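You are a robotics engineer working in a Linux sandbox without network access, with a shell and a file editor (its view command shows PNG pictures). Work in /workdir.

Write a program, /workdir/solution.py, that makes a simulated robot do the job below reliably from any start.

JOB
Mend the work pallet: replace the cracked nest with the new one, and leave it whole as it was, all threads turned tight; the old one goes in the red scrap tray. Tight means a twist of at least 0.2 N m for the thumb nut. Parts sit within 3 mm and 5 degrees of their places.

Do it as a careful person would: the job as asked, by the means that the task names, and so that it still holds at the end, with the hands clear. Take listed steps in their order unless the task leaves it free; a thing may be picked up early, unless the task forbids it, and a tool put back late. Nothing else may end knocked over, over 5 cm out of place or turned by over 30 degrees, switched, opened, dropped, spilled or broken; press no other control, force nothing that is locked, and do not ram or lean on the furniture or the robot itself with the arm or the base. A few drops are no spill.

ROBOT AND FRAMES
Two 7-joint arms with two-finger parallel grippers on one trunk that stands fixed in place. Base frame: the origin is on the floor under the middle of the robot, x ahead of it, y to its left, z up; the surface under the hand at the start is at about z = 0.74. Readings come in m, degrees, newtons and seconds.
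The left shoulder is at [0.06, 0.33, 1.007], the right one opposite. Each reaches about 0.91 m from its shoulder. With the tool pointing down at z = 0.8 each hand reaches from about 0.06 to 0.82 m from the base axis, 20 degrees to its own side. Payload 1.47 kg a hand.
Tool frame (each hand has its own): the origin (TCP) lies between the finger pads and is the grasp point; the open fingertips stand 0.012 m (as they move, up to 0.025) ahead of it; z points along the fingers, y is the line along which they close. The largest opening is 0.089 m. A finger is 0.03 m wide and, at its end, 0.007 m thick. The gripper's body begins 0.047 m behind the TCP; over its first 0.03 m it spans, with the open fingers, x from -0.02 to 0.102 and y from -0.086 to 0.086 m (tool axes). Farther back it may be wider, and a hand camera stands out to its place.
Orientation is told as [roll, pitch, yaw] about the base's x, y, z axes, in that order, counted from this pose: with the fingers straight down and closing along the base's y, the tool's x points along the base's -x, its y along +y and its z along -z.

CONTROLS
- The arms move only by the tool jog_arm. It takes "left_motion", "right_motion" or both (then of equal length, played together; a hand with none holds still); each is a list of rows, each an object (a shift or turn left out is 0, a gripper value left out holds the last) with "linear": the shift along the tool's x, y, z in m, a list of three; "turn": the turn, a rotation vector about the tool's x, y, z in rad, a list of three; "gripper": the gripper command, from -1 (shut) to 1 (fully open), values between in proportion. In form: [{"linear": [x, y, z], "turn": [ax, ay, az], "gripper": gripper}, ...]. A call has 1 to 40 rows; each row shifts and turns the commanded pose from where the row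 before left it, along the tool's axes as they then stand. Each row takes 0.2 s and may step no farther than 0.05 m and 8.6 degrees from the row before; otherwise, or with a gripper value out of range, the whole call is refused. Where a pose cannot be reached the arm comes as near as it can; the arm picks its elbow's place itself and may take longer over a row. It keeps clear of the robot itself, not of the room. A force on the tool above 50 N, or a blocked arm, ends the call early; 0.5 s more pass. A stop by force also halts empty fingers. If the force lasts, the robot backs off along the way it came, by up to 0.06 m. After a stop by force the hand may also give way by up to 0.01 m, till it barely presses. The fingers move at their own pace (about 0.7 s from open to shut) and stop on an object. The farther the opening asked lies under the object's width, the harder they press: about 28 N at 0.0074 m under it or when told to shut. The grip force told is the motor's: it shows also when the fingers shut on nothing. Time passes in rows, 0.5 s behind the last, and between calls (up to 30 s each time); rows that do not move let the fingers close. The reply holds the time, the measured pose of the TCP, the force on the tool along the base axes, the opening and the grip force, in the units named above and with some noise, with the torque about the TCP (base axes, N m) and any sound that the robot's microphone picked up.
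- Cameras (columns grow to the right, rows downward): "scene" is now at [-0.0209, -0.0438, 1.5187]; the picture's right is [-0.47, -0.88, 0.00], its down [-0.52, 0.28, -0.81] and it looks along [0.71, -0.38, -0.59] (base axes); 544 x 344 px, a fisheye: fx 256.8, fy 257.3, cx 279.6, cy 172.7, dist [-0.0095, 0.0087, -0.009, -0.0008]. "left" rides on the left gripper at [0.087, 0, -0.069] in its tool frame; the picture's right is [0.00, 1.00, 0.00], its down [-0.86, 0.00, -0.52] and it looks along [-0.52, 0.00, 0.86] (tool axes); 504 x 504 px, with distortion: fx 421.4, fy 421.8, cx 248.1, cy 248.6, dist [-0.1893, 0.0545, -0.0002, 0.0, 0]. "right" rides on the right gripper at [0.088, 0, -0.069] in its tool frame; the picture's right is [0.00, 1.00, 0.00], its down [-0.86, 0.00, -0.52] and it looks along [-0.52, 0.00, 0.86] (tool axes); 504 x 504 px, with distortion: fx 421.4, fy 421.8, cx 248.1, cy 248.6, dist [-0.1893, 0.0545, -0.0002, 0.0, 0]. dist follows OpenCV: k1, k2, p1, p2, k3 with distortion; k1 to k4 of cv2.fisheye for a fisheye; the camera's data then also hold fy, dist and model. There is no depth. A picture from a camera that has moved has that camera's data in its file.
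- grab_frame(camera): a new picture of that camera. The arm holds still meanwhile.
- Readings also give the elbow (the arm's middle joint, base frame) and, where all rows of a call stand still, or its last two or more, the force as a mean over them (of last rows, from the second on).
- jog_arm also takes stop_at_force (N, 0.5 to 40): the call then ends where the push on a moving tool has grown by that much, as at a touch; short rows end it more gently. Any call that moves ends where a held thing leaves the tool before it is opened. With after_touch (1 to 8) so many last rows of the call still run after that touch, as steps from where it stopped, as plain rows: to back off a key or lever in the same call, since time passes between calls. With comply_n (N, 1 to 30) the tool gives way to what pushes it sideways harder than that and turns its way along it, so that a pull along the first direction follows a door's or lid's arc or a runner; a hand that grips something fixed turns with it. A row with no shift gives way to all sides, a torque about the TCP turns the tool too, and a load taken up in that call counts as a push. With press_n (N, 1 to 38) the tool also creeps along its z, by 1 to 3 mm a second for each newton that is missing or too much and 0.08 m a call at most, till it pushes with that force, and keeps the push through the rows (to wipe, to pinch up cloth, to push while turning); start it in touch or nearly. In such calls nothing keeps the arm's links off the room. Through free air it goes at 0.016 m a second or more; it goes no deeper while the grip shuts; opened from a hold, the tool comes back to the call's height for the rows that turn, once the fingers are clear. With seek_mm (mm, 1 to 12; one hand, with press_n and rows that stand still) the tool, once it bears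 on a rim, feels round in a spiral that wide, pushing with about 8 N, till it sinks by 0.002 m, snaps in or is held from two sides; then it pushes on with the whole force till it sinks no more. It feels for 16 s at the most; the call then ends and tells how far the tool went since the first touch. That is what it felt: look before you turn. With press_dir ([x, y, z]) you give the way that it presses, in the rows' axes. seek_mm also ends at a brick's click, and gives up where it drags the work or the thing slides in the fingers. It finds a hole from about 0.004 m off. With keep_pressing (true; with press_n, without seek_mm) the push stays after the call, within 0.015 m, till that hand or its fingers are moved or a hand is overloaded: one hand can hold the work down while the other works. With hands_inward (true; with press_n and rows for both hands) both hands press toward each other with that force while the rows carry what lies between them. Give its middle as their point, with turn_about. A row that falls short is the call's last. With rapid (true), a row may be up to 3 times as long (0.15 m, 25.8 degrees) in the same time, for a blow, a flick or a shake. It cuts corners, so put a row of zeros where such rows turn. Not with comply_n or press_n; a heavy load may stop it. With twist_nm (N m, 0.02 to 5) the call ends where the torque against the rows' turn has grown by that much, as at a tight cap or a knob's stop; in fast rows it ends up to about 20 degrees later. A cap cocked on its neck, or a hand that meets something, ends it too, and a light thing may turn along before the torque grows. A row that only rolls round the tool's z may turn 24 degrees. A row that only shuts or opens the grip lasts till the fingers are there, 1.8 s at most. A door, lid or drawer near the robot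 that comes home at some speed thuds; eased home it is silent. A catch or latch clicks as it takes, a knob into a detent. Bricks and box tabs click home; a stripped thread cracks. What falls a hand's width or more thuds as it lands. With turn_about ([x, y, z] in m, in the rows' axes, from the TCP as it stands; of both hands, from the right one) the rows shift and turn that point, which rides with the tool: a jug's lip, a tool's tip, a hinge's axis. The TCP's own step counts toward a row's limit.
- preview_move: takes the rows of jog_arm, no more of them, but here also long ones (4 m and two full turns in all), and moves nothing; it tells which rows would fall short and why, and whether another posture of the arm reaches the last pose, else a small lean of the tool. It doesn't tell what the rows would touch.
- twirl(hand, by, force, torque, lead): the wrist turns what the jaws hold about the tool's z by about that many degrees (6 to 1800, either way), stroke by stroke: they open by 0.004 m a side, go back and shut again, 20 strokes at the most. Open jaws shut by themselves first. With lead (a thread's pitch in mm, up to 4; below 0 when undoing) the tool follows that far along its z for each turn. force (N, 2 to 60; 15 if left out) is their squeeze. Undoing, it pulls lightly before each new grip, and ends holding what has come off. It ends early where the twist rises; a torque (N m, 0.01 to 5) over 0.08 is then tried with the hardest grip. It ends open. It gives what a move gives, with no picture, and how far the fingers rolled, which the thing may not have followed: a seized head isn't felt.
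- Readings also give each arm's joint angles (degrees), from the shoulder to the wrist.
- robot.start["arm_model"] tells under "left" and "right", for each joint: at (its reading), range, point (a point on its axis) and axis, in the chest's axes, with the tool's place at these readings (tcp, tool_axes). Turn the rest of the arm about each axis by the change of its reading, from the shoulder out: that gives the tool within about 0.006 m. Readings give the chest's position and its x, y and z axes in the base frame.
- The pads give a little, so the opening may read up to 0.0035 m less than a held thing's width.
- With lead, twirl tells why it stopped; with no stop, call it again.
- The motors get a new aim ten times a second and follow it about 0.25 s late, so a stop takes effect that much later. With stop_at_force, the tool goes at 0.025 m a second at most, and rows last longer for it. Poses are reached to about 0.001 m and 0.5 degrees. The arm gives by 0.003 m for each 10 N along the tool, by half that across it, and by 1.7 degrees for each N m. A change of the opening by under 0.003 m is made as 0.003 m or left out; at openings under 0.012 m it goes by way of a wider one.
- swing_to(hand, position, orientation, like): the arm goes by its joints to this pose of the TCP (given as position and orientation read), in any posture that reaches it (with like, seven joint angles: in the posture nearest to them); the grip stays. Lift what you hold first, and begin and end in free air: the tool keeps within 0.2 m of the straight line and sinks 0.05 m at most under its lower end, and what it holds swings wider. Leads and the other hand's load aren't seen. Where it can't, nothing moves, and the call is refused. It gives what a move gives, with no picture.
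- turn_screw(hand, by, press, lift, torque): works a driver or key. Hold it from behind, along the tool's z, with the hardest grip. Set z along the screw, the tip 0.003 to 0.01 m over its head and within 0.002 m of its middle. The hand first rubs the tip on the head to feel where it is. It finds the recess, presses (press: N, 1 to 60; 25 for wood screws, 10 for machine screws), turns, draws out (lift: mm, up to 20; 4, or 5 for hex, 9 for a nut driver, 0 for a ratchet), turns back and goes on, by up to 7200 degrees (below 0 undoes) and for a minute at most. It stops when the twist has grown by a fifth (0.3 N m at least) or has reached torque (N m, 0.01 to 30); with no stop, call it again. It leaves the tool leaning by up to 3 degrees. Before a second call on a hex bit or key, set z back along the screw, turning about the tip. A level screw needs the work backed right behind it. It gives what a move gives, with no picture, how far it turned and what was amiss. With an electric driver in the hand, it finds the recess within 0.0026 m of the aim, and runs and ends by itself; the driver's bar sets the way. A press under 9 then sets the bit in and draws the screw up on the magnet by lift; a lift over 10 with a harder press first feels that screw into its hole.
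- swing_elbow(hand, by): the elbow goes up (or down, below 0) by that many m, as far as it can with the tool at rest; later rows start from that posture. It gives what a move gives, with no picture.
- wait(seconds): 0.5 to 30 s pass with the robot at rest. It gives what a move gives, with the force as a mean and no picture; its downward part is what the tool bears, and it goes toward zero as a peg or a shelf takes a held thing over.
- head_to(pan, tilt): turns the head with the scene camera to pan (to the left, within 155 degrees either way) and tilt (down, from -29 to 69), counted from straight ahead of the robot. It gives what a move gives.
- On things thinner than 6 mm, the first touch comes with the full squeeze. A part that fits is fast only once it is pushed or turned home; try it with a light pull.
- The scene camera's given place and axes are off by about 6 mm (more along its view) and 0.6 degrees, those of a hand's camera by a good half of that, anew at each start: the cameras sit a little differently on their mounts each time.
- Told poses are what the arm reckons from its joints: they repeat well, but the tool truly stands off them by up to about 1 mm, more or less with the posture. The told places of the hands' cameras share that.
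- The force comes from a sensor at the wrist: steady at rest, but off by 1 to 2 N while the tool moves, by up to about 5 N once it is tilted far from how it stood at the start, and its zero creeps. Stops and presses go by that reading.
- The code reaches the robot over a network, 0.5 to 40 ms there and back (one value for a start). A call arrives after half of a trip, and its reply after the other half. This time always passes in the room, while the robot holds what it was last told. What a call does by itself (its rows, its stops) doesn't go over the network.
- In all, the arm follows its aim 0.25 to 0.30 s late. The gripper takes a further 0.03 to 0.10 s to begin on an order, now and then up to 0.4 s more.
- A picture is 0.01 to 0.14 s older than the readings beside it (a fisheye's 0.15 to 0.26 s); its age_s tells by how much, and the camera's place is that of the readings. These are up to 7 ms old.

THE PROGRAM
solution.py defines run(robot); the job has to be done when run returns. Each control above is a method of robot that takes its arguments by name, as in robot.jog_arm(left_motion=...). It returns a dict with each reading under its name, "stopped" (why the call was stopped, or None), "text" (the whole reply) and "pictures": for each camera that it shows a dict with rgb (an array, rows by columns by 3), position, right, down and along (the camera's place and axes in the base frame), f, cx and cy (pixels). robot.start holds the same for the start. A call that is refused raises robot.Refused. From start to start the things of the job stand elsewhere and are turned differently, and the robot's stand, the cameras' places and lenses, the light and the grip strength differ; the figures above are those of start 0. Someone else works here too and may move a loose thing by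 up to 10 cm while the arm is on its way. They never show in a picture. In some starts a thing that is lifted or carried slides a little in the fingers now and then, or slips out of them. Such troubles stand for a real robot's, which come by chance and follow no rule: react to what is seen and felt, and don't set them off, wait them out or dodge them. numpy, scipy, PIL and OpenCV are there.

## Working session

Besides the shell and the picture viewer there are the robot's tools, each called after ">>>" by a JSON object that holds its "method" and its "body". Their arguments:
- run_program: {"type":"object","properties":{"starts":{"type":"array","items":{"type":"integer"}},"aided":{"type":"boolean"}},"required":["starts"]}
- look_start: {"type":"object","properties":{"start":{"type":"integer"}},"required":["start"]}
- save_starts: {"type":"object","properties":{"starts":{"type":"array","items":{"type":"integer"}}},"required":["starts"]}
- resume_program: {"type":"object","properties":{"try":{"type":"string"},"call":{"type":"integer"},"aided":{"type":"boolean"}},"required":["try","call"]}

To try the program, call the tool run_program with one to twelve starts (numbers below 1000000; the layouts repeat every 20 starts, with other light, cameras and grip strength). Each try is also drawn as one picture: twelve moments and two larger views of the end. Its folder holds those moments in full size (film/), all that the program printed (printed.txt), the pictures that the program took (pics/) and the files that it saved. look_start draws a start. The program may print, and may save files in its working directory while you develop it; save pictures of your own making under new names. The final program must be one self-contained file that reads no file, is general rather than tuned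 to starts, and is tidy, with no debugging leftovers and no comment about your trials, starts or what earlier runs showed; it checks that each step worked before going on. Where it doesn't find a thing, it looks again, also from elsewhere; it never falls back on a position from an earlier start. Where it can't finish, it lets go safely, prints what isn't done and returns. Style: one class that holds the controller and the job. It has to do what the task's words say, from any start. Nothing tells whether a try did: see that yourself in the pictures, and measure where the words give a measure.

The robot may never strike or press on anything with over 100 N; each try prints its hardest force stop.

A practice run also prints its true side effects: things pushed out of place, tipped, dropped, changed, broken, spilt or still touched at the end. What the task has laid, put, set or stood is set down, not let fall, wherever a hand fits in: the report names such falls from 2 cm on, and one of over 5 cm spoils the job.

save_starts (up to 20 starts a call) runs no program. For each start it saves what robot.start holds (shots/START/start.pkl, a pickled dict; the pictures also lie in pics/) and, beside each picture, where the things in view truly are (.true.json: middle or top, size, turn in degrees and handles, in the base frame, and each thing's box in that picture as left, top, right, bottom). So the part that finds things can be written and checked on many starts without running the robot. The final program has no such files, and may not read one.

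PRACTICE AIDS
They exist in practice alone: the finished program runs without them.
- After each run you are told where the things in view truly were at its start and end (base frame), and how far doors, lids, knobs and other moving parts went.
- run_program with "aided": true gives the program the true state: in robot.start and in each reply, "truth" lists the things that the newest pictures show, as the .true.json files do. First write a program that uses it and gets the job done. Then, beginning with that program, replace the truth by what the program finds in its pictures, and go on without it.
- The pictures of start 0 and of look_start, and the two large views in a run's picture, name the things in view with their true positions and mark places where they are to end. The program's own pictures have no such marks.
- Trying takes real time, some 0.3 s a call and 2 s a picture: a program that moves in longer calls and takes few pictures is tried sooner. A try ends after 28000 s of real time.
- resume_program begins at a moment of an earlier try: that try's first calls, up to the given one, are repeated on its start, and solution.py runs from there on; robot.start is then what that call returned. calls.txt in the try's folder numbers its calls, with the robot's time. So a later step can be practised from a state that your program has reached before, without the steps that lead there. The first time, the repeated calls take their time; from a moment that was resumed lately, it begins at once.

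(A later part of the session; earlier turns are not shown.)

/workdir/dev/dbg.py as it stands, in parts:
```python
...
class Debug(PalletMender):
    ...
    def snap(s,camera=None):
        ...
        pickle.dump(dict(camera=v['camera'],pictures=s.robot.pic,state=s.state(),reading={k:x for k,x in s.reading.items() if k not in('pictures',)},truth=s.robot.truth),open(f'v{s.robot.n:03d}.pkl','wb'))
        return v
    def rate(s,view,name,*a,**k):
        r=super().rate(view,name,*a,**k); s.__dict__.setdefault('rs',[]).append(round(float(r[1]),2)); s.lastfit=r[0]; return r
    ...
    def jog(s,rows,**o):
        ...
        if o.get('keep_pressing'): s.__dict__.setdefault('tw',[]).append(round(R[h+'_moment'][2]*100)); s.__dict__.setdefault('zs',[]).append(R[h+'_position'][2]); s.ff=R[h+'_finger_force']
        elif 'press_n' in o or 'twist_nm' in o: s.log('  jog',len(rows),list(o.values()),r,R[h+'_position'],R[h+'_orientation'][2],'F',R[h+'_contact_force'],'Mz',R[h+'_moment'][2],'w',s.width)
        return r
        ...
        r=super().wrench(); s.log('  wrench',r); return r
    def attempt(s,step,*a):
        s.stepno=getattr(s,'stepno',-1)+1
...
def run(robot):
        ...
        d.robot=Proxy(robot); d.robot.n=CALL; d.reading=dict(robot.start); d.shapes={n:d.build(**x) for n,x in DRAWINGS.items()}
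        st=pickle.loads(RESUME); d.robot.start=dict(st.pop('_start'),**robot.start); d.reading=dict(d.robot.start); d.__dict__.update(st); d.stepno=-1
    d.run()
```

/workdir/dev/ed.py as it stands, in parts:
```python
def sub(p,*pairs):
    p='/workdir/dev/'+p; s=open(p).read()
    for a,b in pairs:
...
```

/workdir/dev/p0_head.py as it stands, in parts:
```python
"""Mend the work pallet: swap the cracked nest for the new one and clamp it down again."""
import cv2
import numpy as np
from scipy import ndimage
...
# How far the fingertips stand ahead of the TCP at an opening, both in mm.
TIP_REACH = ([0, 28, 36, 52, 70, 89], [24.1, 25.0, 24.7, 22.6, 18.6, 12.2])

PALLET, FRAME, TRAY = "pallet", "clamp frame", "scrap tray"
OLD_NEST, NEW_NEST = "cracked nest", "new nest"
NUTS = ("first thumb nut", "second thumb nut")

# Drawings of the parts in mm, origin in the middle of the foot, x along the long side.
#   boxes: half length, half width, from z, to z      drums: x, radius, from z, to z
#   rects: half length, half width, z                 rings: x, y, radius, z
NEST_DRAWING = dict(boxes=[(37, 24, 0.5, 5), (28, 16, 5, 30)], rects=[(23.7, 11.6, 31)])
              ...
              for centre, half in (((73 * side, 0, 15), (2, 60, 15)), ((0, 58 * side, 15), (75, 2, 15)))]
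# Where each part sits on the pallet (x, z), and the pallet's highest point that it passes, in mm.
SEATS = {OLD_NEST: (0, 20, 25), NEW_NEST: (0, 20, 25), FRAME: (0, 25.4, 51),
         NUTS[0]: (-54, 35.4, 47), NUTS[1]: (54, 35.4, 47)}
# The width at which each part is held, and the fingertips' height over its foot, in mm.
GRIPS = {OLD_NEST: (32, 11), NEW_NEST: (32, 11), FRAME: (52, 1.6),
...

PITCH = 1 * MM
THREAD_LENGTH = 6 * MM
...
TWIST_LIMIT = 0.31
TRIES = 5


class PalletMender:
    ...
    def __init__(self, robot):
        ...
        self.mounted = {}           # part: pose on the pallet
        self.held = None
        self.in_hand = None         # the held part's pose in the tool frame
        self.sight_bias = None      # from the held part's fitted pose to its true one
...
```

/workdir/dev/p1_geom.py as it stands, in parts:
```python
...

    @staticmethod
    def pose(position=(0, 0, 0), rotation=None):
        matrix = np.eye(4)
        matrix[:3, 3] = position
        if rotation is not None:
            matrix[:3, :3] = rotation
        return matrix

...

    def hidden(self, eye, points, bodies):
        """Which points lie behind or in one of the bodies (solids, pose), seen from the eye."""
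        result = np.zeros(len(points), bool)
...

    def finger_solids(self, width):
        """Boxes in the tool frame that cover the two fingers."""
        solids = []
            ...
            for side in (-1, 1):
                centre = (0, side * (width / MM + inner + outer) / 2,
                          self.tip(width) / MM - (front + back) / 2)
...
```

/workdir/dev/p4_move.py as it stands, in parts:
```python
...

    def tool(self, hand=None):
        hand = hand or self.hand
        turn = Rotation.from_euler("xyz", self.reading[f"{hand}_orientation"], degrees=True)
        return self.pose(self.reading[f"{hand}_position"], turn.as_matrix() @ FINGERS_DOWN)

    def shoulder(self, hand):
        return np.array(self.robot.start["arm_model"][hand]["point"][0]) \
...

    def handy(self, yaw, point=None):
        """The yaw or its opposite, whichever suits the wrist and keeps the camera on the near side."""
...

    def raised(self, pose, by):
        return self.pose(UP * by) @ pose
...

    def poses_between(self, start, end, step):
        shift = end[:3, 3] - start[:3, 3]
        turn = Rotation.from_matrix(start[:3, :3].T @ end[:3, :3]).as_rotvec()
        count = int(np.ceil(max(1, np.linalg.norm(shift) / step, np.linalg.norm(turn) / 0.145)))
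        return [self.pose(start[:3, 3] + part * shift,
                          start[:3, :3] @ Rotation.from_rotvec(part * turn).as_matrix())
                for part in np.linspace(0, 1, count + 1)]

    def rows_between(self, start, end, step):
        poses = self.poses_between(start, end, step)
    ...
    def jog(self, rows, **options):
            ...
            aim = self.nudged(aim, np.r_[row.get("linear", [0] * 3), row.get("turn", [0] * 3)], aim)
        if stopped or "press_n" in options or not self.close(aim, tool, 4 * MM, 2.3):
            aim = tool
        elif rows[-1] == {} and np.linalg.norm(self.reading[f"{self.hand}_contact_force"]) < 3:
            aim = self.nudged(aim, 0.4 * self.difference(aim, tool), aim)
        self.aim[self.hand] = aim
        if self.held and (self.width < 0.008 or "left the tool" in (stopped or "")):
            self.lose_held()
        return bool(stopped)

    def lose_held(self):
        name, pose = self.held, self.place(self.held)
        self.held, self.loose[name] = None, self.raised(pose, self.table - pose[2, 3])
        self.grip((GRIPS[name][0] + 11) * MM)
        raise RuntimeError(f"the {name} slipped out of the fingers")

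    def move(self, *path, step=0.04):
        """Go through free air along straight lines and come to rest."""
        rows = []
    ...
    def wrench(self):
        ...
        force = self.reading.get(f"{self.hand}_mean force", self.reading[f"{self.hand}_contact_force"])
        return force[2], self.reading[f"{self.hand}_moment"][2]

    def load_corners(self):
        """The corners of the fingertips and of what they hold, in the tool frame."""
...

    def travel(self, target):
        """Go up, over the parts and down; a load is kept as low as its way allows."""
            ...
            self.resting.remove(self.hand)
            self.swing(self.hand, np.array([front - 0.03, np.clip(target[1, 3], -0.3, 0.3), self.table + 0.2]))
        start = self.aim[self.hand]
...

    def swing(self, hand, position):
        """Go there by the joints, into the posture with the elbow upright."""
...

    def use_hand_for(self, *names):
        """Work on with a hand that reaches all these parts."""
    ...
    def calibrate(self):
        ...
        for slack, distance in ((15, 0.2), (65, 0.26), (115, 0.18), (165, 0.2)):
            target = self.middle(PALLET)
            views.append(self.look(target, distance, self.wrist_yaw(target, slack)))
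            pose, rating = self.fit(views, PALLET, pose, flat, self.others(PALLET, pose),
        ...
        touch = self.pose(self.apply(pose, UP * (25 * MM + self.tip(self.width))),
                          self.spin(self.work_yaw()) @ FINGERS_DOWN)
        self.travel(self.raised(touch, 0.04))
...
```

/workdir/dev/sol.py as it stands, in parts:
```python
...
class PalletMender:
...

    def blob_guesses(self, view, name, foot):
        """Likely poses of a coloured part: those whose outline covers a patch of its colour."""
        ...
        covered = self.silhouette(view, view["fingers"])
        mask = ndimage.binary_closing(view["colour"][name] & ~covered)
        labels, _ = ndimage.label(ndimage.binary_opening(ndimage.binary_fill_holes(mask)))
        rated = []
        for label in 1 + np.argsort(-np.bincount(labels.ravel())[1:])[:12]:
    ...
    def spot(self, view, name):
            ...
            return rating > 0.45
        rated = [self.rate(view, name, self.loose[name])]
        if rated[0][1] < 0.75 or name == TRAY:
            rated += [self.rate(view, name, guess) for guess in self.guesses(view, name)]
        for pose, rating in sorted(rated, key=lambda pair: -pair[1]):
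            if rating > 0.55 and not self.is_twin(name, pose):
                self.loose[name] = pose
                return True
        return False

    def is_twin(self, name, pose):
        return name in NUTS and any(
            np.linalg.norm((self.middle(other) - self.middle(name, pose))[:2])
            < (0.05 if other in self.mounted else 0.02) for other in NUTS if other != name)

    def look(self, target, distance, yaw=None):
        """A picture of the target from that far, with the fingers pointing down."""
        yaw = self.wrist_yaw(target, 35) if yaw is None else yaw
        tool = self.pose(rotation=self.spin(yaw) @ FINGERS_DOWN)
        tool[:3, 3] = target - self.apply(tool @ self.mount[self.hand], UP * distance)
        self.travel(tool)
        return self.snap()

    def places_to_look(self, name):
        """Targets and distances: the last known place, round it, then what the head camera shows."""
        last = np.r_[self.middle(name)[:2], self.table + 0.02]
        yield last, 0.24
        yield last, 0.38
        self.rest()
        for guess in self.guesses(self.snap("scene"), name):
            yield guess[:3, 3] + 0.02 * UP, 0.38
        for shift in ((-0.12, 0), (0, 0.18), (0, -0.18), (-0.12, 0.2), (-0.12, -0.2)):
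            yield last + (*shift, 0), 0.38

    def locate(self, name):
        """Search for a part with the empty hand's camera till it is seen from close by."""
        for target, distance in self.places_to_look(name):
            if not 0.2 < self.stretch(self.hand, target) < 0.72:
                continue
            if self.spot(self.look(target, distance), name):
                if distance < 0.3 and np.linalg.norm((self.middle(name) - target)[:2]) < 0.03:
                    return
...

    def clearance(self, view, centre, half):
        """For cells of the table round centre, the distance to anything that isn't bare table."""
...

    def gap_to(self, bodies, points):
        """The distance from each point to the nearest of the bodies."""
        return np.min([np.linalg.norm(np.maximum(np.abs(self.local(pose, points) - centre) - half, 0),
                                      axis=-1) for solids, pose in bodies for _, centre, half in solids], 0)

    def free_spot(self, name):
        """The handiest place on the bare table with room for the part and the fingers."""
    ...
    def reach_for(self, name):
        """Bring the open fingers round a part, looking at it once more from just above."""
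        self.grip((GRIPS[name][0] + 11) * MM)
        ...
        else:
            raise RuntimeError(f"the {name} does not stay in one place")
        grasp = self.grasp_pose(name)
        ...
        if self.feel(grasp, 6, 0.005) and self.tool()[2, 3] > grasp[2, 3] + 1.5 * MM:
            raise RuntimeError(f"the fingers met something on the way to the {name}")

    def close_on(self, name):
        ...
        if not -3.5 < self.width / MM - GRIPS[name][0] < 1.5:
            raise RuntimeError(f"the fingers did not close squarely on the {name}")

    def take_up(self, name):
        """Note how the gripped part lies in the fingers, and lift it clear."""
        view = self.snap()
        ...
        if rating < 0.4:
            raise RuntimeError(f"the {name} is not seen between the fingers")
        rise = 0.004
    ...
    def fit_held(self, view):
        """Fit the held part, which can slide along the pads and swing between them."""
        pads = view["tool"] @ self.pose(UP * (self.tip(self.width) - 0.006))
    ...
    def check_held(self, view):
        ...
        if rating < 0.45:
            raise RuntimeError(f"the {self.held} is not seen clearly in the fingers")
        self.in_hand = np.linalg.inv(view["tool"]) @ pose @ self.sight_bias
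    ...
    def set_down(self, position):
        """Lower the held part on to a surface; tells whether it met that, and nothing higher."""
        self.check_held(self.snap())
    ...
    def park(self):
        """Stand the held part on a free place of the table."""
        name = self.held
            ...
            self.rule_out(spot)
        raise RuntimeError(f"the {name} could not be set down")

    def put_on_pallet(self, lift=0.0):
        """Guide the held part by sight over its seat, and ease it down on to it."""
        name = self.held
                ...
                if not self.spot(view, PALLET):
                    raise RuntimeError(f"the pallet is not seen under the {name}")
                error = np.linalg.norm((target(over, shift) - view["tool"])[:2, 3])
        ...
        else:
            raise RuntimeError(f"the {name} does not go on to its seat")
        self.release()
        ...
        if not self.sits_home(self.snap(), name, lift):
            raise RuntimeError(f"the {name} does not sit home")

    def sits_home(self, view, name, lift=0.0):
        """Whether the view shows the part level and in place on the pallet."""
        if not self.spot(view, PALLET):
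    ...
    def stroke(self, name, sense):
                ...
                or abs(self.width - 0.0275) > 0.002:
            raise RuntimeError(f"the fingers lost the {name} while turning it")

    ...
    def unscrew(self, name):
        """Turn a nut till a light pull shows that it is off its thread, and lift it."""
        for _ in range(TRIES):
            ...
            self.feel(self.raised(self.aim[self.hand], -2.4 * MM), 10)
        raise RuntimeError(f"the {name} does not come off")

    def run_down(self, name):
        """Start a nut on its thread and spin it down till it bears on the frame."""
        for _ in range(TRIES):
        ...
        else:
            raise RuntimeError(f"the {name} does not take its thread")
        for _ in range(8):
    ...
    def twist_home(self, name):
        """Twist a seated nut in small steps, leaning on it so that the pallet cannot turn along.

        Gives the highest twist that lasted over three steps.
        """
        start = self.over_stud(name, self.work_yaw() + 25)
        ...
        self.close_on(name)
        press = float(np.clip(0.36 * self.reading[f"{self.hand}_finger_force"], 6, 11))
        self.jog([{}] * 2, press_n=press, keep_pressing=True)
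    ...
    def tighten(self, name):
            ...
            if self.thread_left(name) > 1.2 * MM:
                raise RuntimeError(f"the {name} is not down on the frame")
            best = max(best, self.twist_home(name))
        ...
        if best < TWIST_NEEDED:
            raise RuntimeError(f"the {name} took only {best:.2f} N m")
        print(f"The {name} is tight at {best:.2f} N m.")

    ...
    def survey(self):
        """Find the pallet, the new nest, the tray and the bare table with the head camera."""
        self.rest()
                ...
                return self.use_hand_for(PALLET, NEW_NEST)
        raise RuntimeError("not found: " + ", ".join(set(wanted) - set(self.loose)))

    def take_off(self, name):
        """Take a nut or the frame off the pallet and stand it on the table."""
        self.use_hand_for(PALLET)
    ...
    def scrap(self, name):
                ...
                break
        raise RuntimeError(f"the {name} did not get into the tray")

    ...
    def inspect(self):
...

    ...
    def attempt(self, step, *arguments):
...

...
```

View /workdir/runs/017_start12/film.png

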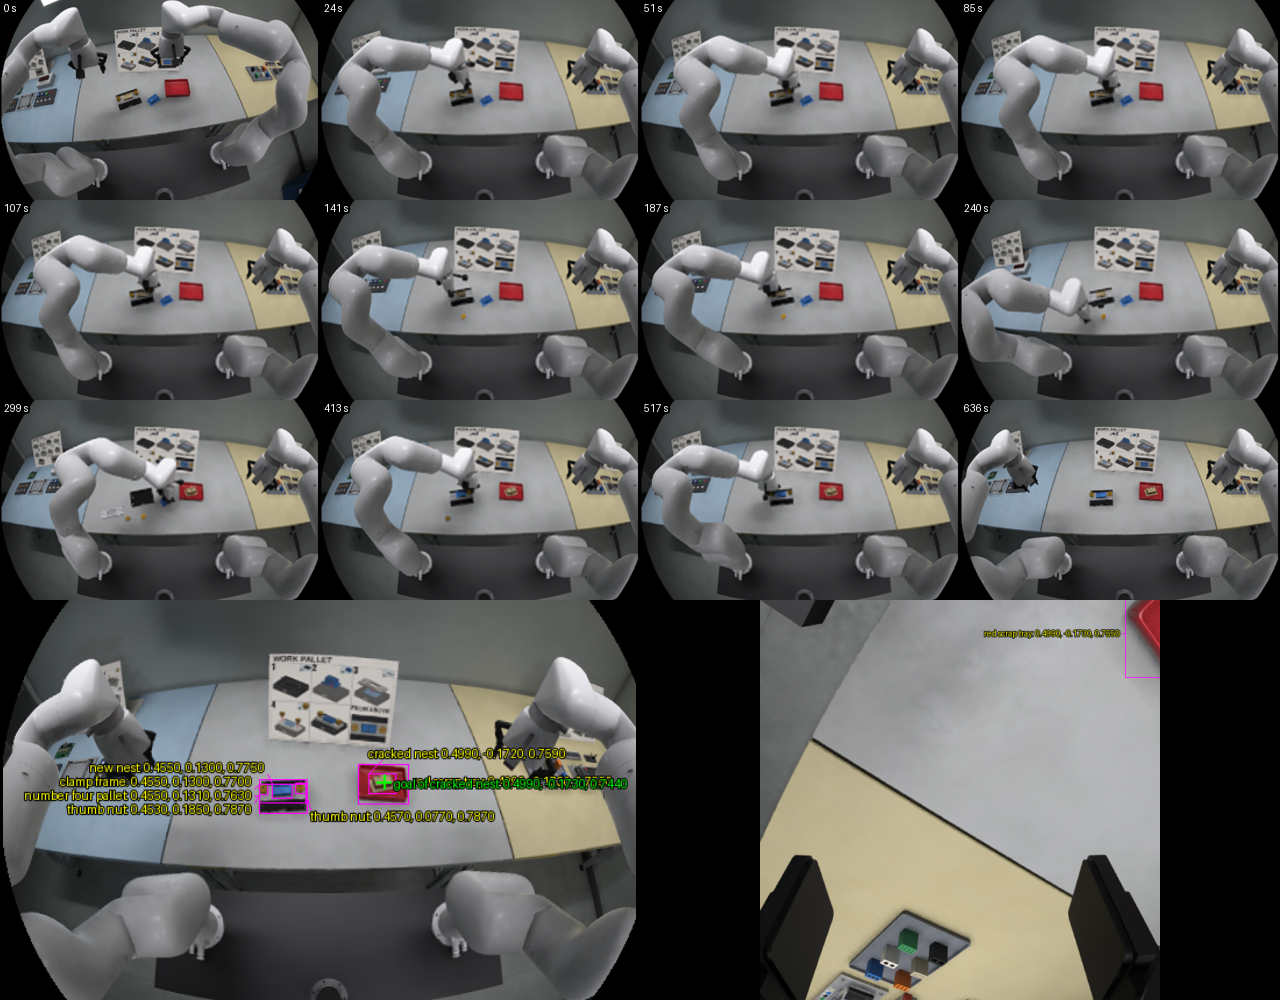

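```bash
cd /workdir; python3 - <<'E'
import json,glob,pickle,numpy as np
L={}
for i in range(20):
    T={}
    for f in glob.glob(f'shots/{i}/pics/*.true.json'):
        t=json.load(open(f)); t=t['things'] if isinstance(t,dict) else t
        for o in t:
            if 'centre' in o: T[o['name']]=o
    for f in sorted(glob.glob(f'runs/01[567]_start{i}/v0[01]*.pkl')):
        for o in pickle.load(open(f,'rb'))['truth'] or []:
            if 'centre' in o: T.setdefault(o['name'],o)
    if i==1: print([o for n,o in T.items() if 'leaflet' in n], list(T))
    g=lambda k:[ (o['centre'][:2],o['yaw']) for n,o in T.items() if k in n]
    print(i,'pal',g('number'),'new',g('new nest'),'tray',g('scrap'),'leaf',g('pallet leaflet')); L[i]=T
pickle.dump(L,open('dev/layouts.pkl','wb'))
s=pickle.load(open('shots/0/start.pkl','rb')); print(s['arm_model']['left']); print(s['arm_model']['right']['range'])
E
for s in 5 8 11 12; do echo == $s; grep -B3 -A4 "left the tool" runs/016_start$s/log.txt | cut -c1-260; done
```

```text
0 pal [([0.484, -0.024], -112.0)] new [([0.665, 0.176], -10.0)] tray [([0.51, -0.28], -90.0)] leaf [([0.758, -0.145], -100.0)]
[{'name': 'pallet leaflet', 'centre': [0.656, 0.091, 0.873], 'size': [0.42, 0.193, 0.265], 'yaw': -110.0, 'tilt': 0, 'foot_top_z': [0.74, 1.005], 'box': [-23, 226, 406, 518]}] ['number four pallet', 'new nest', 'clamp frame', 'thumb nut', 'cracked nest', 'red scrap tray', 'pallet leaflet']
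1 pal [([0.407, -0.056], -101.0)] new [([0.334, 0.229], 27.0)] tray [([0.51, -0.23], -90.0)] leaf [([0.656, 0.091], -110.0)]
2 pal [([0.455, 0.112], -99.0)] new [([0.317, 0.356], -54.0)] tray [([0.46, -0.18], -90.0)] leaf [([0.685, -0.058], -80.0)]
3 pal [([0.526, -0.07], -74.0)] new [([0.377, -0.06], -54.0)] tray [([0.51, -0.28], -90.0)] leaf [([0.77, -0.058], -108.0)]
4 pal [([0.442, 0.118], -136.0)] new [([0.435, 0.286], -72.0)] tray [([0.506, -0.058], 179.0)] leaf [([0.698, 0.163], -90.0)]
5 pal [([0.488, 0.022], -112.0)] new [([0.536, 0.227], 24.0)] tray [([0.56, -0.18], -90.0)] leaf [([0.794, -0.023], -105.0)]
6 pal [([0.357, 0.031], -100.0)] new [([0.508, 0.116], 143.0)] tray [([0.46, -0.23], -90.0)] leaf [([0.714, 0.098], -95.0)]
7 pal [([0.365, -0.091], -84.0)] new [([0.463, 0.08], 160.0)] tray [([0.46, -0.28], -90.0)] leaf [([0.677, -0.024], -101.0)]
8 pal [([0.33, 0.121], -100.0)] new [([0.442, 0.105], -100.0)] tray [([0.421, -0.089], -180.0)] leaf [([0.687, 0.147], -95.0)]
9 pal [([0.37, -0.023], -103.0)] new [([0.505, 0.018], 3.0)] tray [([0.46, -0.28], -90.0)] leaf [([0.676, 0.083], -94.0)]
10 pal [([0.572, -0.042], -95.0)] new [([0.498, 0.248], 144.0)] tray [([0.56, -0.23], -90.0)] leaf [([0.775, 0.103], -82.0)]
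11 pal [([0.372, -0.024], -120.0)] new [([0.544, 0.173], 145.0)] tray [([0.393, -0.208], 100.0)] leaf [([0.721, -0.147], -74.0)]
12 pal [([0.463, 0.13], -76.0)] new [([0.44, -0.02], -58.0)] tray [([0.499, -0.173], 85.0)] leaf [([0.771, -0.018], -97.0)]
13 pal [([0.414, 0.028], -102.0)] new [([0.434, 0.225], 109.0)] tray [([0.51, -0.18], -90.0)] leaf [([0.721, 0.114], -101.0)]
14 pal [([0.358, -0.014], -68.0)] new [([0.403, 0.157], 101.0)] tray [([0.46, -0.28], -90.0)] leaf [([0.711, -0.057], -82.0)]
15 pal [([0.433, -0.006], -133.0)] new [([0.349, 0.223], -100.0)] tray [([0.46, -0.23], -90.0)] leaf [([0.703, 0.127], -76.0)]
16 pal [([0.335, 0.12], -104.0)] new [([0.459, 0.073], -176.0)] tray [([0.46, -0.13], -90.0)] leaf [([0.698, 0.062], -94.0)]
17 pal [([0.392, -0.003], -84.0)] new [([0.457, 0.15], 62.0)] tray [([0.46, -0.23], -90.0)] leaf [([0.694, 0.047], -85.0)]
18 pal [([0.429, 0.196], -109.0)] new [([0.553, 0.351], 86.0)] tray [([0.525, -0.006], -86.0)] leaf [([0.77, 0.09], -78.0)]
19 pal [([0.34, 0.043], -127.0)] new [([0.482, 0.188], -108.0)] tray [([0.46, -0.18], -90.0)] leaf [([0.645, 0.093], -92.0)]
{'at': [60.52, -20.67, -21.2, 116.46, -7.53, 82.86, -138.67], 'range': [[-175.0, 175.0], [-116.0, 118.0], [-175.0, 175.0], [-3.0, 181.0], [-175.0, 175.0], [-95.0, 178.0], [-175.0, 175.0]], 'point': [[0.06, 0.33, 0.0], [0.06, 0.33, 0.0], [0.0091, 0.42, 0.2741], [0.0482, 0.3895, 0.2914], [0.3165, 0.1656, 0.3258], [0.3165, 0.1656, 0.3258], [0.3737, 0.1153, 0.229]], 'axis': [[0.0, 0.0, -1.0], [0.8705, 0.4922, 0.0], [0.1737, -0.3072, -0.9357], [0.645, 0.7534, -0.1276], [-0.7436, 0.6573, 0.1223], [0.6625, 0.749, 0.0025], [-0.0032, -0.0005, 1.0]], 'slides': [False, False, False, False, False, False, False], 'tcp': [0.3742, 0.1154, 0.0792], 'tool_axes': [[-1.0, 0.0028, -0.0032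], [0.0028, 1.0, 0.0005], [0.0032, 0.0005, -1.0]]}
[[-175.0, 175.0], [-116.0, 118.0], [-175.0, 175.0], [-3.0, 181.0], [-175.0, 175.0], [-95.0, 178.0], [-175.0, 175.0]]
== 5
#273 t511 === STEP 8 screw_on ('second thumb nut',) cpu 7.5
#276 t515 spot second thumb nut True [0.91] [416.6, 152.4, 740.8][0.0, 0.0, 63.4] [([0.415, 0.153], 0.74, -85.0, 0), ([0.481, -0.033], 0.775, -104.0, 0)]
#281 t520 took second thumb nut [0.91, 0.93] [-0.6, -1.0, 37.0][180.0, -0.1, -171.4] bias [0.1, 0.0, -0.1][0.0, 0.0, 0.0] w 0.0277 28.2
  #282 jog_arm stopped in row 4 (left hand): the held thing left the tool; the commanded pose is now the measured one {}
Mishap: the second thumb nut slipped out of the fingers.
#288 t530 spot pallet True [0.94] [498.5, 17.8, 740.8][0.0, 0.0, 72.1] [([0.497, 0.018], 0.74, -108.0, 0)]
#291 t534 spot second thumb nut True [0.27, 0.94] [417.2, 152.3, 740.8][0.0, 0.0, 0.0] [([0.416, 0.153], 0.74, -94.0, 0), ([0.481, -0.033], 0.775, -104.0, 0)]
#293 t535 spot second thumb nut True [0.94] [417.2, 152.2, 740.8][0.0, 0.0, 0.0] [([0.416, 0.153], 0.74, -94.0, 0), ([0.481, -0.033], 0.775, -104.0, 0)]
== 8
#261 t478 === STEP 8 screw_on ('second thumb nut',) cpu 7.0
#264 t481 spot second thumb nut True [0.89] [258.9, -15.0, 739.9][0.0, 0.0, 70.6] [([0.26, -0.015], 0.74, -69.0, 0), ([0.324, 0.066], 0.775, -101.0, 0)]
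#269 t486 took second thumb nut [0.93, 0.92] [-0.2, -0.7, 37.1][180.0, -0.3, -176.7] bias [0.3, 0.0, -0.3][0.0, 0.0, 0.0] w 0.0276 28.6
  #270 jog_arm stopped in row 9 (left hand): the held thing left the tool; the commanded pose is now the measured one {}
Mishap: the second thumb nut slipped out of the fingers.
#276 t497 spot pallet True [0.94] [337.5, 117.3, 739.9][0.0, 0.0, 73.9] [([0.339, 0.118], 0.74, -106.0, 0)]
#279 t500 spot second thumb nut False [0.0, 0.0] [311.7, 88.0, 739.9][0.0, 0.0, 0.0] [([0.325, -0.078], 0.736, 28.0, 90), ([0.324, 0.066], 0.775, -101.0, 0)]
#281 t504 spot second thumb nut True [0.0, 0.59, 0.0] [319.4, -74.6, 739.9][0.0, 0.0, 0.0] [([0.325, -0.078], 0.736, 28.0, 90), ([0.324, 0.066], 0.775, -101.0, 0)]
== 11
#154 t315 === STEP 6 put_on ('clamp frame',) cpu 5.1
#157 t318 spot clamp frame True [0.82] [367.4, 214.8, 740.0][0.0, 0.0, 59.9] [([0.367, 0.216], 0.74, -120.0, 0)]
#162 t323 took clamp frame [0.81, 0.84] [-0.0, -0.3, 24.7][179.8, 0.0, -179.8] bias [0.2, 0.0, -0.5][0.0, 0.0, 0.0] w 0.0521 27.6
  #163 jog_arm stopped in row 9 (left hand): the held thing left the tool; the commanded pose is now the measured one {}
Mishap: the left hand did not get to [ 0.372 -0.026  0.825].
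Mishap: the clamp frame slipped out of the fingers.
#170 t337 spot pallet True [0.97] [372.5, -26.1, 740.0][0.0, 0.0, 60.1] [([0.372, -0.025], 0.74, -120.0, 0)]
#173 t340 spot clamp frame False [0.06, 0.5, 0.19, 0.49, 0.34] [366.8, 217.5, 740.0][0.0, 0.0, 0.0] [([0.365, 0.125], 0.74, -117.0, 0)]
== 12
#101 t237 === STEP 3 take_off ('clamp frame',) cpu 3.0
#104 t240 spot pallet True [0.91] [459.4, 130.2, 740.1][0.0, 0.0, 104.0] [([0.461, 0.13], 0.74, -76.0, 0)]
#104 t240 spot clamp frame True [0.99] [-0.6, -0.1, 25.4][0.0, 0.0, -0.0] [([0.461, 0.13], 0.765, -76.0, 0)]
  #109 jog_arm stopped in row 7 (left hand): the held thing left the tool; the commanded pose is now the measured one {}
#109 t246   touch [ 0.1  0.2 -7.1]
Mishap: the clamp frame is stuck.
  #110 jog_arm stopped in row 5 (left hand): the held thing left the tool; the commanded pose is now the measured one {}
Mishap: the clamp frame slipped out of the fingers.
#116 t256 spot pallet True [0.95, 0.96, 0.69, 0.69, 0.17, 0.09, 0.11] [459.6, 130.2, 740.1][0.0, 0.0, 103.9] [([0.46, 0.13], 0.74, -76.0, 0)]
#118 t257 spot clamp frame True [0.22, 0.41, 0.7, 0.0, 0.0] [434.7, 124.6, 740.1][0.0, 0.0, 103.8] [([0.461, 0.129], 0.765, -76.0, 0)]
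#120 t259 spot clamp frame True [0.55, 0.0, 0.55, 0.13, 0.6] [436.7, 116.4, 740.1][0.0, 0.0, 103.7] [([0.461, 0.129], 0.765, -76.0, 0)]
--
#182 t352 spot pallet True [0.81] [459.7, 130.4, 740.3][0.0, 0.0, 103.8] [([0.46, 0.13], 0.74, -76.0, 0)]
#182 t352 spot cracked nest True [0.62] [-0.0, -0.3, 20.0][0.0, 0.0, -0.2] [([0.461, 0.13], 0.76, -76.0, 0)]
#187 t357 took cracked nest [0.41, 0.42] [0.7, 0.3, 39.6][-180.0, -0.1, -0.0] bias [-0.2, 0.0, -0.2][0.0, 0.0, 0.0] w 0.0321 26.7
  #188 jog_arm stopped in row 9 (right hand): the held thing left the tool; the commanded pose is now the measured one {}
Mishap: the cracked nest slipped out of the fingers.
#195 t371 spot pallet True [0.96] [459.8, 130.7, 740.3][0.0, 0.0, 103.6] [([0.46, 0.13], 0.74, -76.0, 0)]
#197 t374 spot scrap tray True [0.98, 0.98, 0.98, 0.98, 0.97] [500.2, -172.7, 740.3][0.0, 0.0, 84.6] [([0.499, -0.173], 0.74, 85.0, 0)]
#200 t377 spot cracked nest False [0.01, 0.24, 0.23, 0.24, 0.22] [479.6, -27.9, 740.3][0.0, 0.0, 0.0] [([0.477, 0.023], 0.74, -73.0, 6)]
```

```bash
cd /workdir; grep -B7 -A6 "met something" runs/017_start7/log.txt | cut -c1-220; python3 - <<'E'
import pickle,numpy as np
for i in range(20):
    s=pickle.load(open(f'shots/{i}/start.pkl','rb'))
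    print(i,[(s[h+'_position'],round(s[h+'_orientation'][2]),s[h+'_joint angles'][6]) for h in('left','right')])
E
```

```text
#174 t350   touch [ 0.1 -0.6  4.9]
#175 t353   jog 11 [5] False [0.3656, -0.0903, 0.797] -81.2 F [-0.8, -0.7, 3.7] Mz -0.01 w 0.032
#178 t355 spot pallet True [0.93] [365.7, -88.9, 741.1][0.0, 0.0, 99.1] [([0.365, -0.09], 0.74, -81.0, 0)]
#178 t355 home new nest True [0.94] [0.8, -0.3, 0.7][-0.1, 0.3, 0.1] [([0.365, -0.09], 0.76, 99.0, 0)]
#178 t355 === STEP 6 put_on ('clamp frame',) cpu 7.0
#181 t357 spot clamp frame True [0.81] [261.4, -139.8, 741.0][0.0, 0.0, 98.6] [([0.261, -0.141], 0.74, -82.0, 0)]
#183 t360   touch [ 0.4 -0.   5.3]
Mishap: the fingers met something on the way to the clamp frame.
#190 t370 spot pallet True [1.0] [366.0, -89.0, 741.1][0.0, 0.0, 99.1] [([0.365, -0.09], 0.74, -81.0, 0)]
#193 t374 spot clamp frame True [0.04, 0.95, 0.12, 0.12, 0.34] [233.5, -225.2, 741.1][0.0, 0.0, 99.2] [([0.232, -0.226], 0.74, -81.0, 0)]
#195 t376 spot clamp frame True [0.92] [233.0, -224.7, 741.1][0.0, 0.0, 99.3] [([0.232, -0.226], 0.74, -81.0, 0)]
#200 t382 took clamp frame [0.76, 0.76] [0.7, 0.3, 24.6][-179.8, -0.0, -0.7] bias [-0.0, -0.0, -0.0][0.0, 0.0, 0.0] w 0.052 27.6
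#202 t386 held clamp frame [0.99] [0.7, 0.3, 24.6][-179.8, -0.1, -0.8] [([0.366, -0.09], 0.8, -81.0, 0)]
#202 t386 spot pallet True [0.96] [365.3, -88.8, 741.1][0.0, 0.0, 99.1] [([0.365, -0.09], 0.74, -81.0, 0)]
0 [([0.3744, 0.1154, 1.0864], 0, -138.7), ([0.3655, -0.1421, 1.085], 0, -139.3)]
1 [([0.3715, 0.1234, 1.0703], 0, -138.4), ([0.423, -0.1883, 1.0211], 0, -139.0)]
2 [([0.393, 0.2444, 1.092], 0, -155.0), ([0.4537, -0.0915, 0.9929], 0, -149.1)]
3 [([0.4421, 0.1362, 0.9914], 0, -151.4), ([0.4053, -0.2226, 1.0447], 0, -138.4)]
4 [([0.4435, 0.3176, 1.019], 0, -155.1), ([0.5232, -0.0318, 1.0054], 0, -141.4)]
5 [([0.4614, 0.2711, 1.0059], 0, -145.4), ([0.3685, -0.1326, 1.0735], 0, -138.5)]
6 [([0.4276, 0.177, 1.0452], 0, -153.6), ([0.4338, -0.1609, 0.9931], 0, -140.6)]
7 [([0.3816, 0.0857, 1.0896], 0, -141.7), ([0.4609, -0.3612, 1.0482], 0, 160.5)]
8 [([0.3776, 0.267, 1.0914], 0, -147.9), ([0.4538, -0.0921, 1.0364], 0, -149.2)]
9 [([0.4467, 0.119, 0.9967], 0, -150.4), ([0.415, -0.2056, 1.0569], 0, -138.7)]
10 [([0.4857, 0.1999, 0.9835], 0, -161.4), ([0.431, -0.1688, 1.0179], 0, -140.0)]
11 [([0.4458, 0.1239, 1.0256], 0, -149.1), ([0.4798, -0.2598, 1.017], 0, -141.1)]
12 [([0.4046, 0.2248, 1.0856], 0, -156.8), ([0.4492, -0.1109, 1.0333], 0, -150.2)]
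13 [([0.5455, 0.3417, 1.0164], 0, -149.8), ([0.4402, -0.1413, 1.0308], 0, -142.0)]
14 [([0.4259, 0.1809, 1.0035], 0, -154.0), ([0.5503, -0.2606, 0.9895], 0, -150.2)]
15 [([0.3613, 0.1508, 1.0896], 0, -138.6), ([0.3728, -0.1202, 1.0718], 0, -138.1)]
16 [([0.4036, 0.3497, 1.0457], 0, -150.6), ([0.4483, -0.114, 0.9901], 0, -150.7)]
17 [([0.4231, 0.1865, 1.0639], 0, -154.2), ([0.3658, -0.1404, 1.0878], 0, -139.3)]
18 [([0.4225, 0.4967, 1.0828], 0, 143.0), ([0.4625, -0.0241, 1.0706], 0, -141.9)]
19 [([0.4189, 0.1969, 1.0836], 0, -155.1), ([0.4417, -0.1389, 1.0259], 0, -142.2)]
```

```bash
cd /workdir; mkdir -p dev/old1; cp dev/p?_*.py dev/dbg.py dev/old1/
python3 - <<'E'
import sys; sys.path.insert(0,'dev')
from ed import *
# ---------------- head
between('p0_head.py','# The width at which each part is held','PITCH = 1 * MM','''# The ways to hold each part, the best first: the angle from its x to the fingers' closing line,
# its width there, and the fingertips' height over its foot, in mm.
NEST_HOLDS = [(90, 32, 11), (0, 56, 11), (90, 48, -3.5)]
NUT_HOLDS = [(angle, 28, 12) for angle in (90, 60, 120, 30, 150, 0)]
HOLDS = {OLD_NEST: NEST_HOLDS, NEW_NEST: NEST_HOLDS, FRAME: [(90, 52, 1.6)],
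         NUTS[0]: NUT_HOLDS, NUTS[1]: NUT_HOLDS}

''')
sub('p0_head.py',
('''TIP_REACH = ([0, 28, 36, 52, 70, 89], [24.1, 25.0, 24.7, 22.6, 18.6, 12.2])
''','''TIP_REACH = ([0, 28, 36, 52, 70, 89], [24.1, 25.0, 24.7, 22.6, 18.6, 12.2])
PAD_DEPTH = 6 * MM          # from the fingertips back to where a part is pinched
SPARE_OPENING = 11 * MM
TILT_RANGE = (-22, 58)      # how far the hand may pitch close over the table
# Boxes in the tool frame that cover the gripper's body and its camera: middle and half size in mm.
HAND_BODY = [(False, np.array(centre) * MM, np.array(half) * MM)
             for centre, half in (((0, 0, -62), (20, 86, 15)), ((41, 0, -62), (61, 40, 15)),
                                  ((38, 0, -110), (80, 50, 33)))]
'''),
('''# Where each part sits on the pallet (x, z), and the pallet's highest point that it passes, in mm.''',
'''# Where each part sits on the pallet (x, z), and the highest point that it is lowered past, in mm.'''),
('''TRIES = 5
''','''TWIST_FELT = 0.11
STROKE = 120
TRIES = 5
MISHAPS = 12
'''),
('''        self.held = None
''','''        self.done = set()           # the parts that need no more work
        self.held = None
'''))
# ---------------- geometry
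sub('p1_geom.py',
('''    @staticmethod
    def apply(pose, points):''','''    @staticmethod
    def attitude(yaw, pitch=0.0, roll=0.0):
        """The tool's axes; a pitch above zero lifts its camera side."""
        return Rotation.from_euler("xyz", (roll, pitch, yaw), degrees=True).as_matrix() @ FINGERS_DOWN

    @staticmethod
    def apply(pose, points):'''),
('''    def hidden(self, eye''','''    def gap_to(self, bodies, points):
        """The distance from each point to the nearest of the bodies (solids, pose)."""
        return np.min([np.linalg.norm(np.maximum(np.abs(self.local(pose, points) - centre) - half, 0),
                                      axis=-1) for solids, pose in bodies for _, centre, half in solids], 0)

    def hidden(self, eye'''),
('''in one of the bodies (solids, pose), seen''','''in one of the bodies, seen'''),
('''    def finger_solids(self, width):
        """Boxes in the tool frame that cover the two fingers."""''','''    def finger_solids(self, width, spare=0.0):
        """Boxes in the tool frame that cover the two fingers, drawn that much farther apart."""'''),
('side * (width / MM + inner + outer) / 2','side * ((width + spare) / MM + inner + outer) / 2'))
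between('p3_find.py','    def gap_to(','    def free_spot(','')
# ---------------- finding
sub('p3_find.py',
('''    def blob_guesses(self, view, name, foot):''','''    def patches(self, view, name):
        """The mask of a part's colour, without the fingers and without a nut's twin."""
        mask = view["colour"][name] & ~self.silhouette(view, view["fingers"])
        for twin in set(NUTS) - {name} if name in NUTS else ():
            drawn = self.silhouette(view, [(self.shapes[twin]["solids"], self.place(twin))])
            mask &= ~ndimage.binary_dilation(drawn, iterations=3)
        return ndimage.binary_opening(ndimage.binary_fill_holes(ndimage.binary_closing(mask)))

    def blob_guesses(self, view, name, foot):'''),
('''        mask = ndimage.binary_closing(view["colour"][name] & ~covered)
        labels, _ = ndimage.label(ndimage.binary_opening(ndimage.binary_fill_holes(mask)))
''','''        labels, _ = ndimage.label(self.patches(view, name))
'''))
between('p3_find.py','        rated = [self.rate(view, name, self.loose[name])]','    def clearance(','''        rated = [self.rate(view, name, self.loose[name])]
        if rated[0][1] < 0.75 or name == TRAY:
            elsewhere = [self.rate(view, name, guess) for guess in self.guesses(view, name)]
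            rated += [pair for pair in elsewhere if name == PALLET or not self.overlaps(name, pair[0])]
        pose, rating = max(rated, key=lambda pair: pair[1])
        if rating > 0.55:
            self.loose[name] = pose
        return rating > 0.55

    def overlaps(self, name, pose):
        """Whether the part would stand inside another one."""
        points = self.apply(pose, self.shapes[name]["points"])
        return (self.gap_to(self.others(name), points) == 0).mean() > 0.15

    def look(self, target, distance, slack=35):
        """A picture of the target from that far, with the fingers pointing down."""
        tool = self.pose(rotation=self.attitude(self.wrist_yaw(target, slack)))
        tool[:3, 3] = target - self.apply(tool @ self.mount[self.hand], UP * distance)
        self.travel(tool)
        return self.snap()

    def in_reach(self, point):
        return 0.17 < self.stretch(self.hand, point) < 0.72

    def wide_views(self, name):
        """Views of a part's last known place, of what the head camera shows like it, and round about."""
        last = np.r_[self.middle(name)[:2], self.table + 0.02]
        yield self.look(last, 0.38)
        self.rest()
        targets = [guess[:3, 3] + 0.02 * UP for guess in self.guesses(self.snap("scene"), name)]
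        targets += [last + (x, y, 0) for x in (-0.12, 0.04) for y in (0, 0.2, -0.2)]
        for target in filter(self.in_reach, targets):
            yield self.look(target, 0.38)

    def locate(self, name):
        """Search for an upright part with the empty hand's camera till it is seen from close by."""
        def seen_close():
            for _ in range(3):
                target = self.middle(name)
                if not self.in_reach(target) or not self.spot(self.look(target, 0.24), name):
                    break
                if np.linalg.norm(self.middle(name) - target) < 0.03:
                    return True
            return False

        if not seen_close() and not any(self.spot(view, name) and seen_close()
                                        for view in self.wide_views(name)):
            raise RuntimeError(f"the {name} was not found")

    def outline_gauge(self, view, name):
        """A coloured part's corners, and a measure of how far their outline lies from its patch's."""
        mask = self.patches(view, name)
        distance = ndimage.distance_transform_edt(mask) + ndimage.distance_transform_edt(~mask)

        def misses(pixels):
            outermost = (pixels @ COMPASS[:, ::2]).argmax(1)[..., None]
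            return self.sample(distance, np.take_along_axis(pixels, outermost, 1))

        return np.vstack([self.corners(solid)[::3 if solid[0] else 1]
                          for solid in self.shapes[name]["solids"][:2]]), misses

    def edge_gauge(self, view, name):
        """Pairs of points along a part's top, and a measure of how far they lie from like edges."""
        level = cv2.GaussianBlur(np.log(view["light"] + 0.1), (0, 0), 0.8) * 500
        dx, dy = (cv2.Sobel(np.float32(level), -1, *order) for order in ((1, 0), (0, 1)))
        edges = cv2.Canny(np.int16(dx), np.int16(dy), 35, 90, L2gradient=True) > 0
        distance = np.array([ndimage.distance_transform_edt(
            ~edges | (np.abs(dx * x + dy * y) > 0.25 * np.hypot(dx, dy))) for x, y in COMPASS.T[:12]])

        def misses(pixels):
            here, ahead = np.split(pixels, 2, 1)
            way = np.round(np.arctan2(*(ahead - here).T[::-1]).T * 12 / np.pi).astype(int) % 12
            cell = np.clip(np.round(here).astype(int), 0, np.array(edges.shape[::-1]) - 1)
            return distance[way, cell[..., 1], cell[..., 0]]

        shape = self.shapes[name]
        top = np.flatnonzero(np.isclose(shape["points"][:, 2], shape["height"]))[::5]
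        return np.vstack([shape["points"][top], (shape["points"] + shape["tangents"] * MM)[top]]), misses

    def tumbled_guesses(self, views, name, centre):
        """Poses of any attitude near centre that explain the views, by a narrowing random search."""
        gauge = self.edge_gauge if name == FRAME else self.outline_gauge
        gauges = [(view, *gauge(view, name)) for view in views]
        middle, random = self.middle(name, np.eye(4)), np.random.default_rng(0)

        def misfit(turns, places, reach):
            return sum(np.minimum(misses(self.project(
                view, (points - middle) @ turns.transpose(0, 2, 1) + places[:, None])), reach).mean(1)
                for view, points, misses in gauges)

        count = 12000 if name == FRAME else 1500
        turns = Rotation.from_quat(random.normal(size=(count, 4))
                                   * ((0.15, 0.15, 1, 1) if name == FRAME else 1)).as_matrix()
        places = centre + random.normal(size=(count, 3)) * (0.02, 0.02, 0.015)
        for spread in np.geomspace(0.008, 0.001, 8):
            reach = 2 + 2 * spread / MM
            cost = misfit(turns, places, reach)
            best = np.argsort(cost)[:int(count * spread / 0.04)]
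            turns, places, cost = turns[best], places[best], cost[best]
            for _ in range(10):
                step = random.normal(size=(len(best), 6)) * spread * random.random((len(best), 1))
                tried = Rotation.from_rotvec(25 * step[:, 3:]).as_matrix() @ turns, places + step[:, :3]
                new_cost = misfit(*tried, reach)
                better = new_cost < cost
                turns[better], places[better], cost[better] = (item[better] for item in (*tried, new_cost))
        poses = []
        for index in np.argsort(cost):
            pose = self.pose(places[index] - turns[index] @ middle, turns[index])
            if not any(np.linalg.norm((pose - other)[:3, 3]) < 0.004 and pose[:, 2] @ other[:, 2] > 0.99
                       for other in poses):
                poses.append(pose)
        return poses[:6]

    def pin_down(self, name):
        """Find a part that may lie anyhow and on anything, by views from three sides."""
        def likely_places():
            yield self.place(name)
            for view in self.wide_views(name):
                yield from self.guesses(view, name)[:1]

        for place in likely_places():
            centre = np.r_[self.middle(name, place)[:2], self.table + 0.025]
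            for _ in range(2 if self.in_reach(centre) else 0):
                views = [self.look(centre, 0.25, slack) for slack in (20, 80, 140)]
                pose, rating = max(
                    (self.fit(views, name, guess, [4 * MM] * 3 + [0.1] * 3, self.others(name),
                              reaches=(6, 4, 3, 2)) for guess in self.tumbled_guesses(views, name, centre)),
                    key=lambda pair: pair[1])
                if rating < 0.55:
                    break
                if np.linalg.norm((self.middle(name, pose) - centre)[:2]) < 0.04:
                    return pose
                centre = self.middle(name, pose)
        raise RuntimeError(f"the {name} was not found")

''')
# ---------------- motion
between('p4_move.py','    def tool(self, hand=None):','    def shoulder(','''    def tool(self, hand=None):
        hand = hand or self.hand
        return self.pose(self.reading[f"{hand}_position"],
                         self.attitude(*self.reading[f"{hand}_orientation"][::-1]))

''')
between('p4_move.py','    def handy(self','    def raised(','''    def angles(self, tool):
        """Yaw, pitch and roll of a tool pose, with the yaw counted within the wrist's range."""
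        roll, pitch, yaw = Rotation.from_matrix(tool[:3, :3] @ FINGERS_DOWN).as_euler("xyz", degrees=True)
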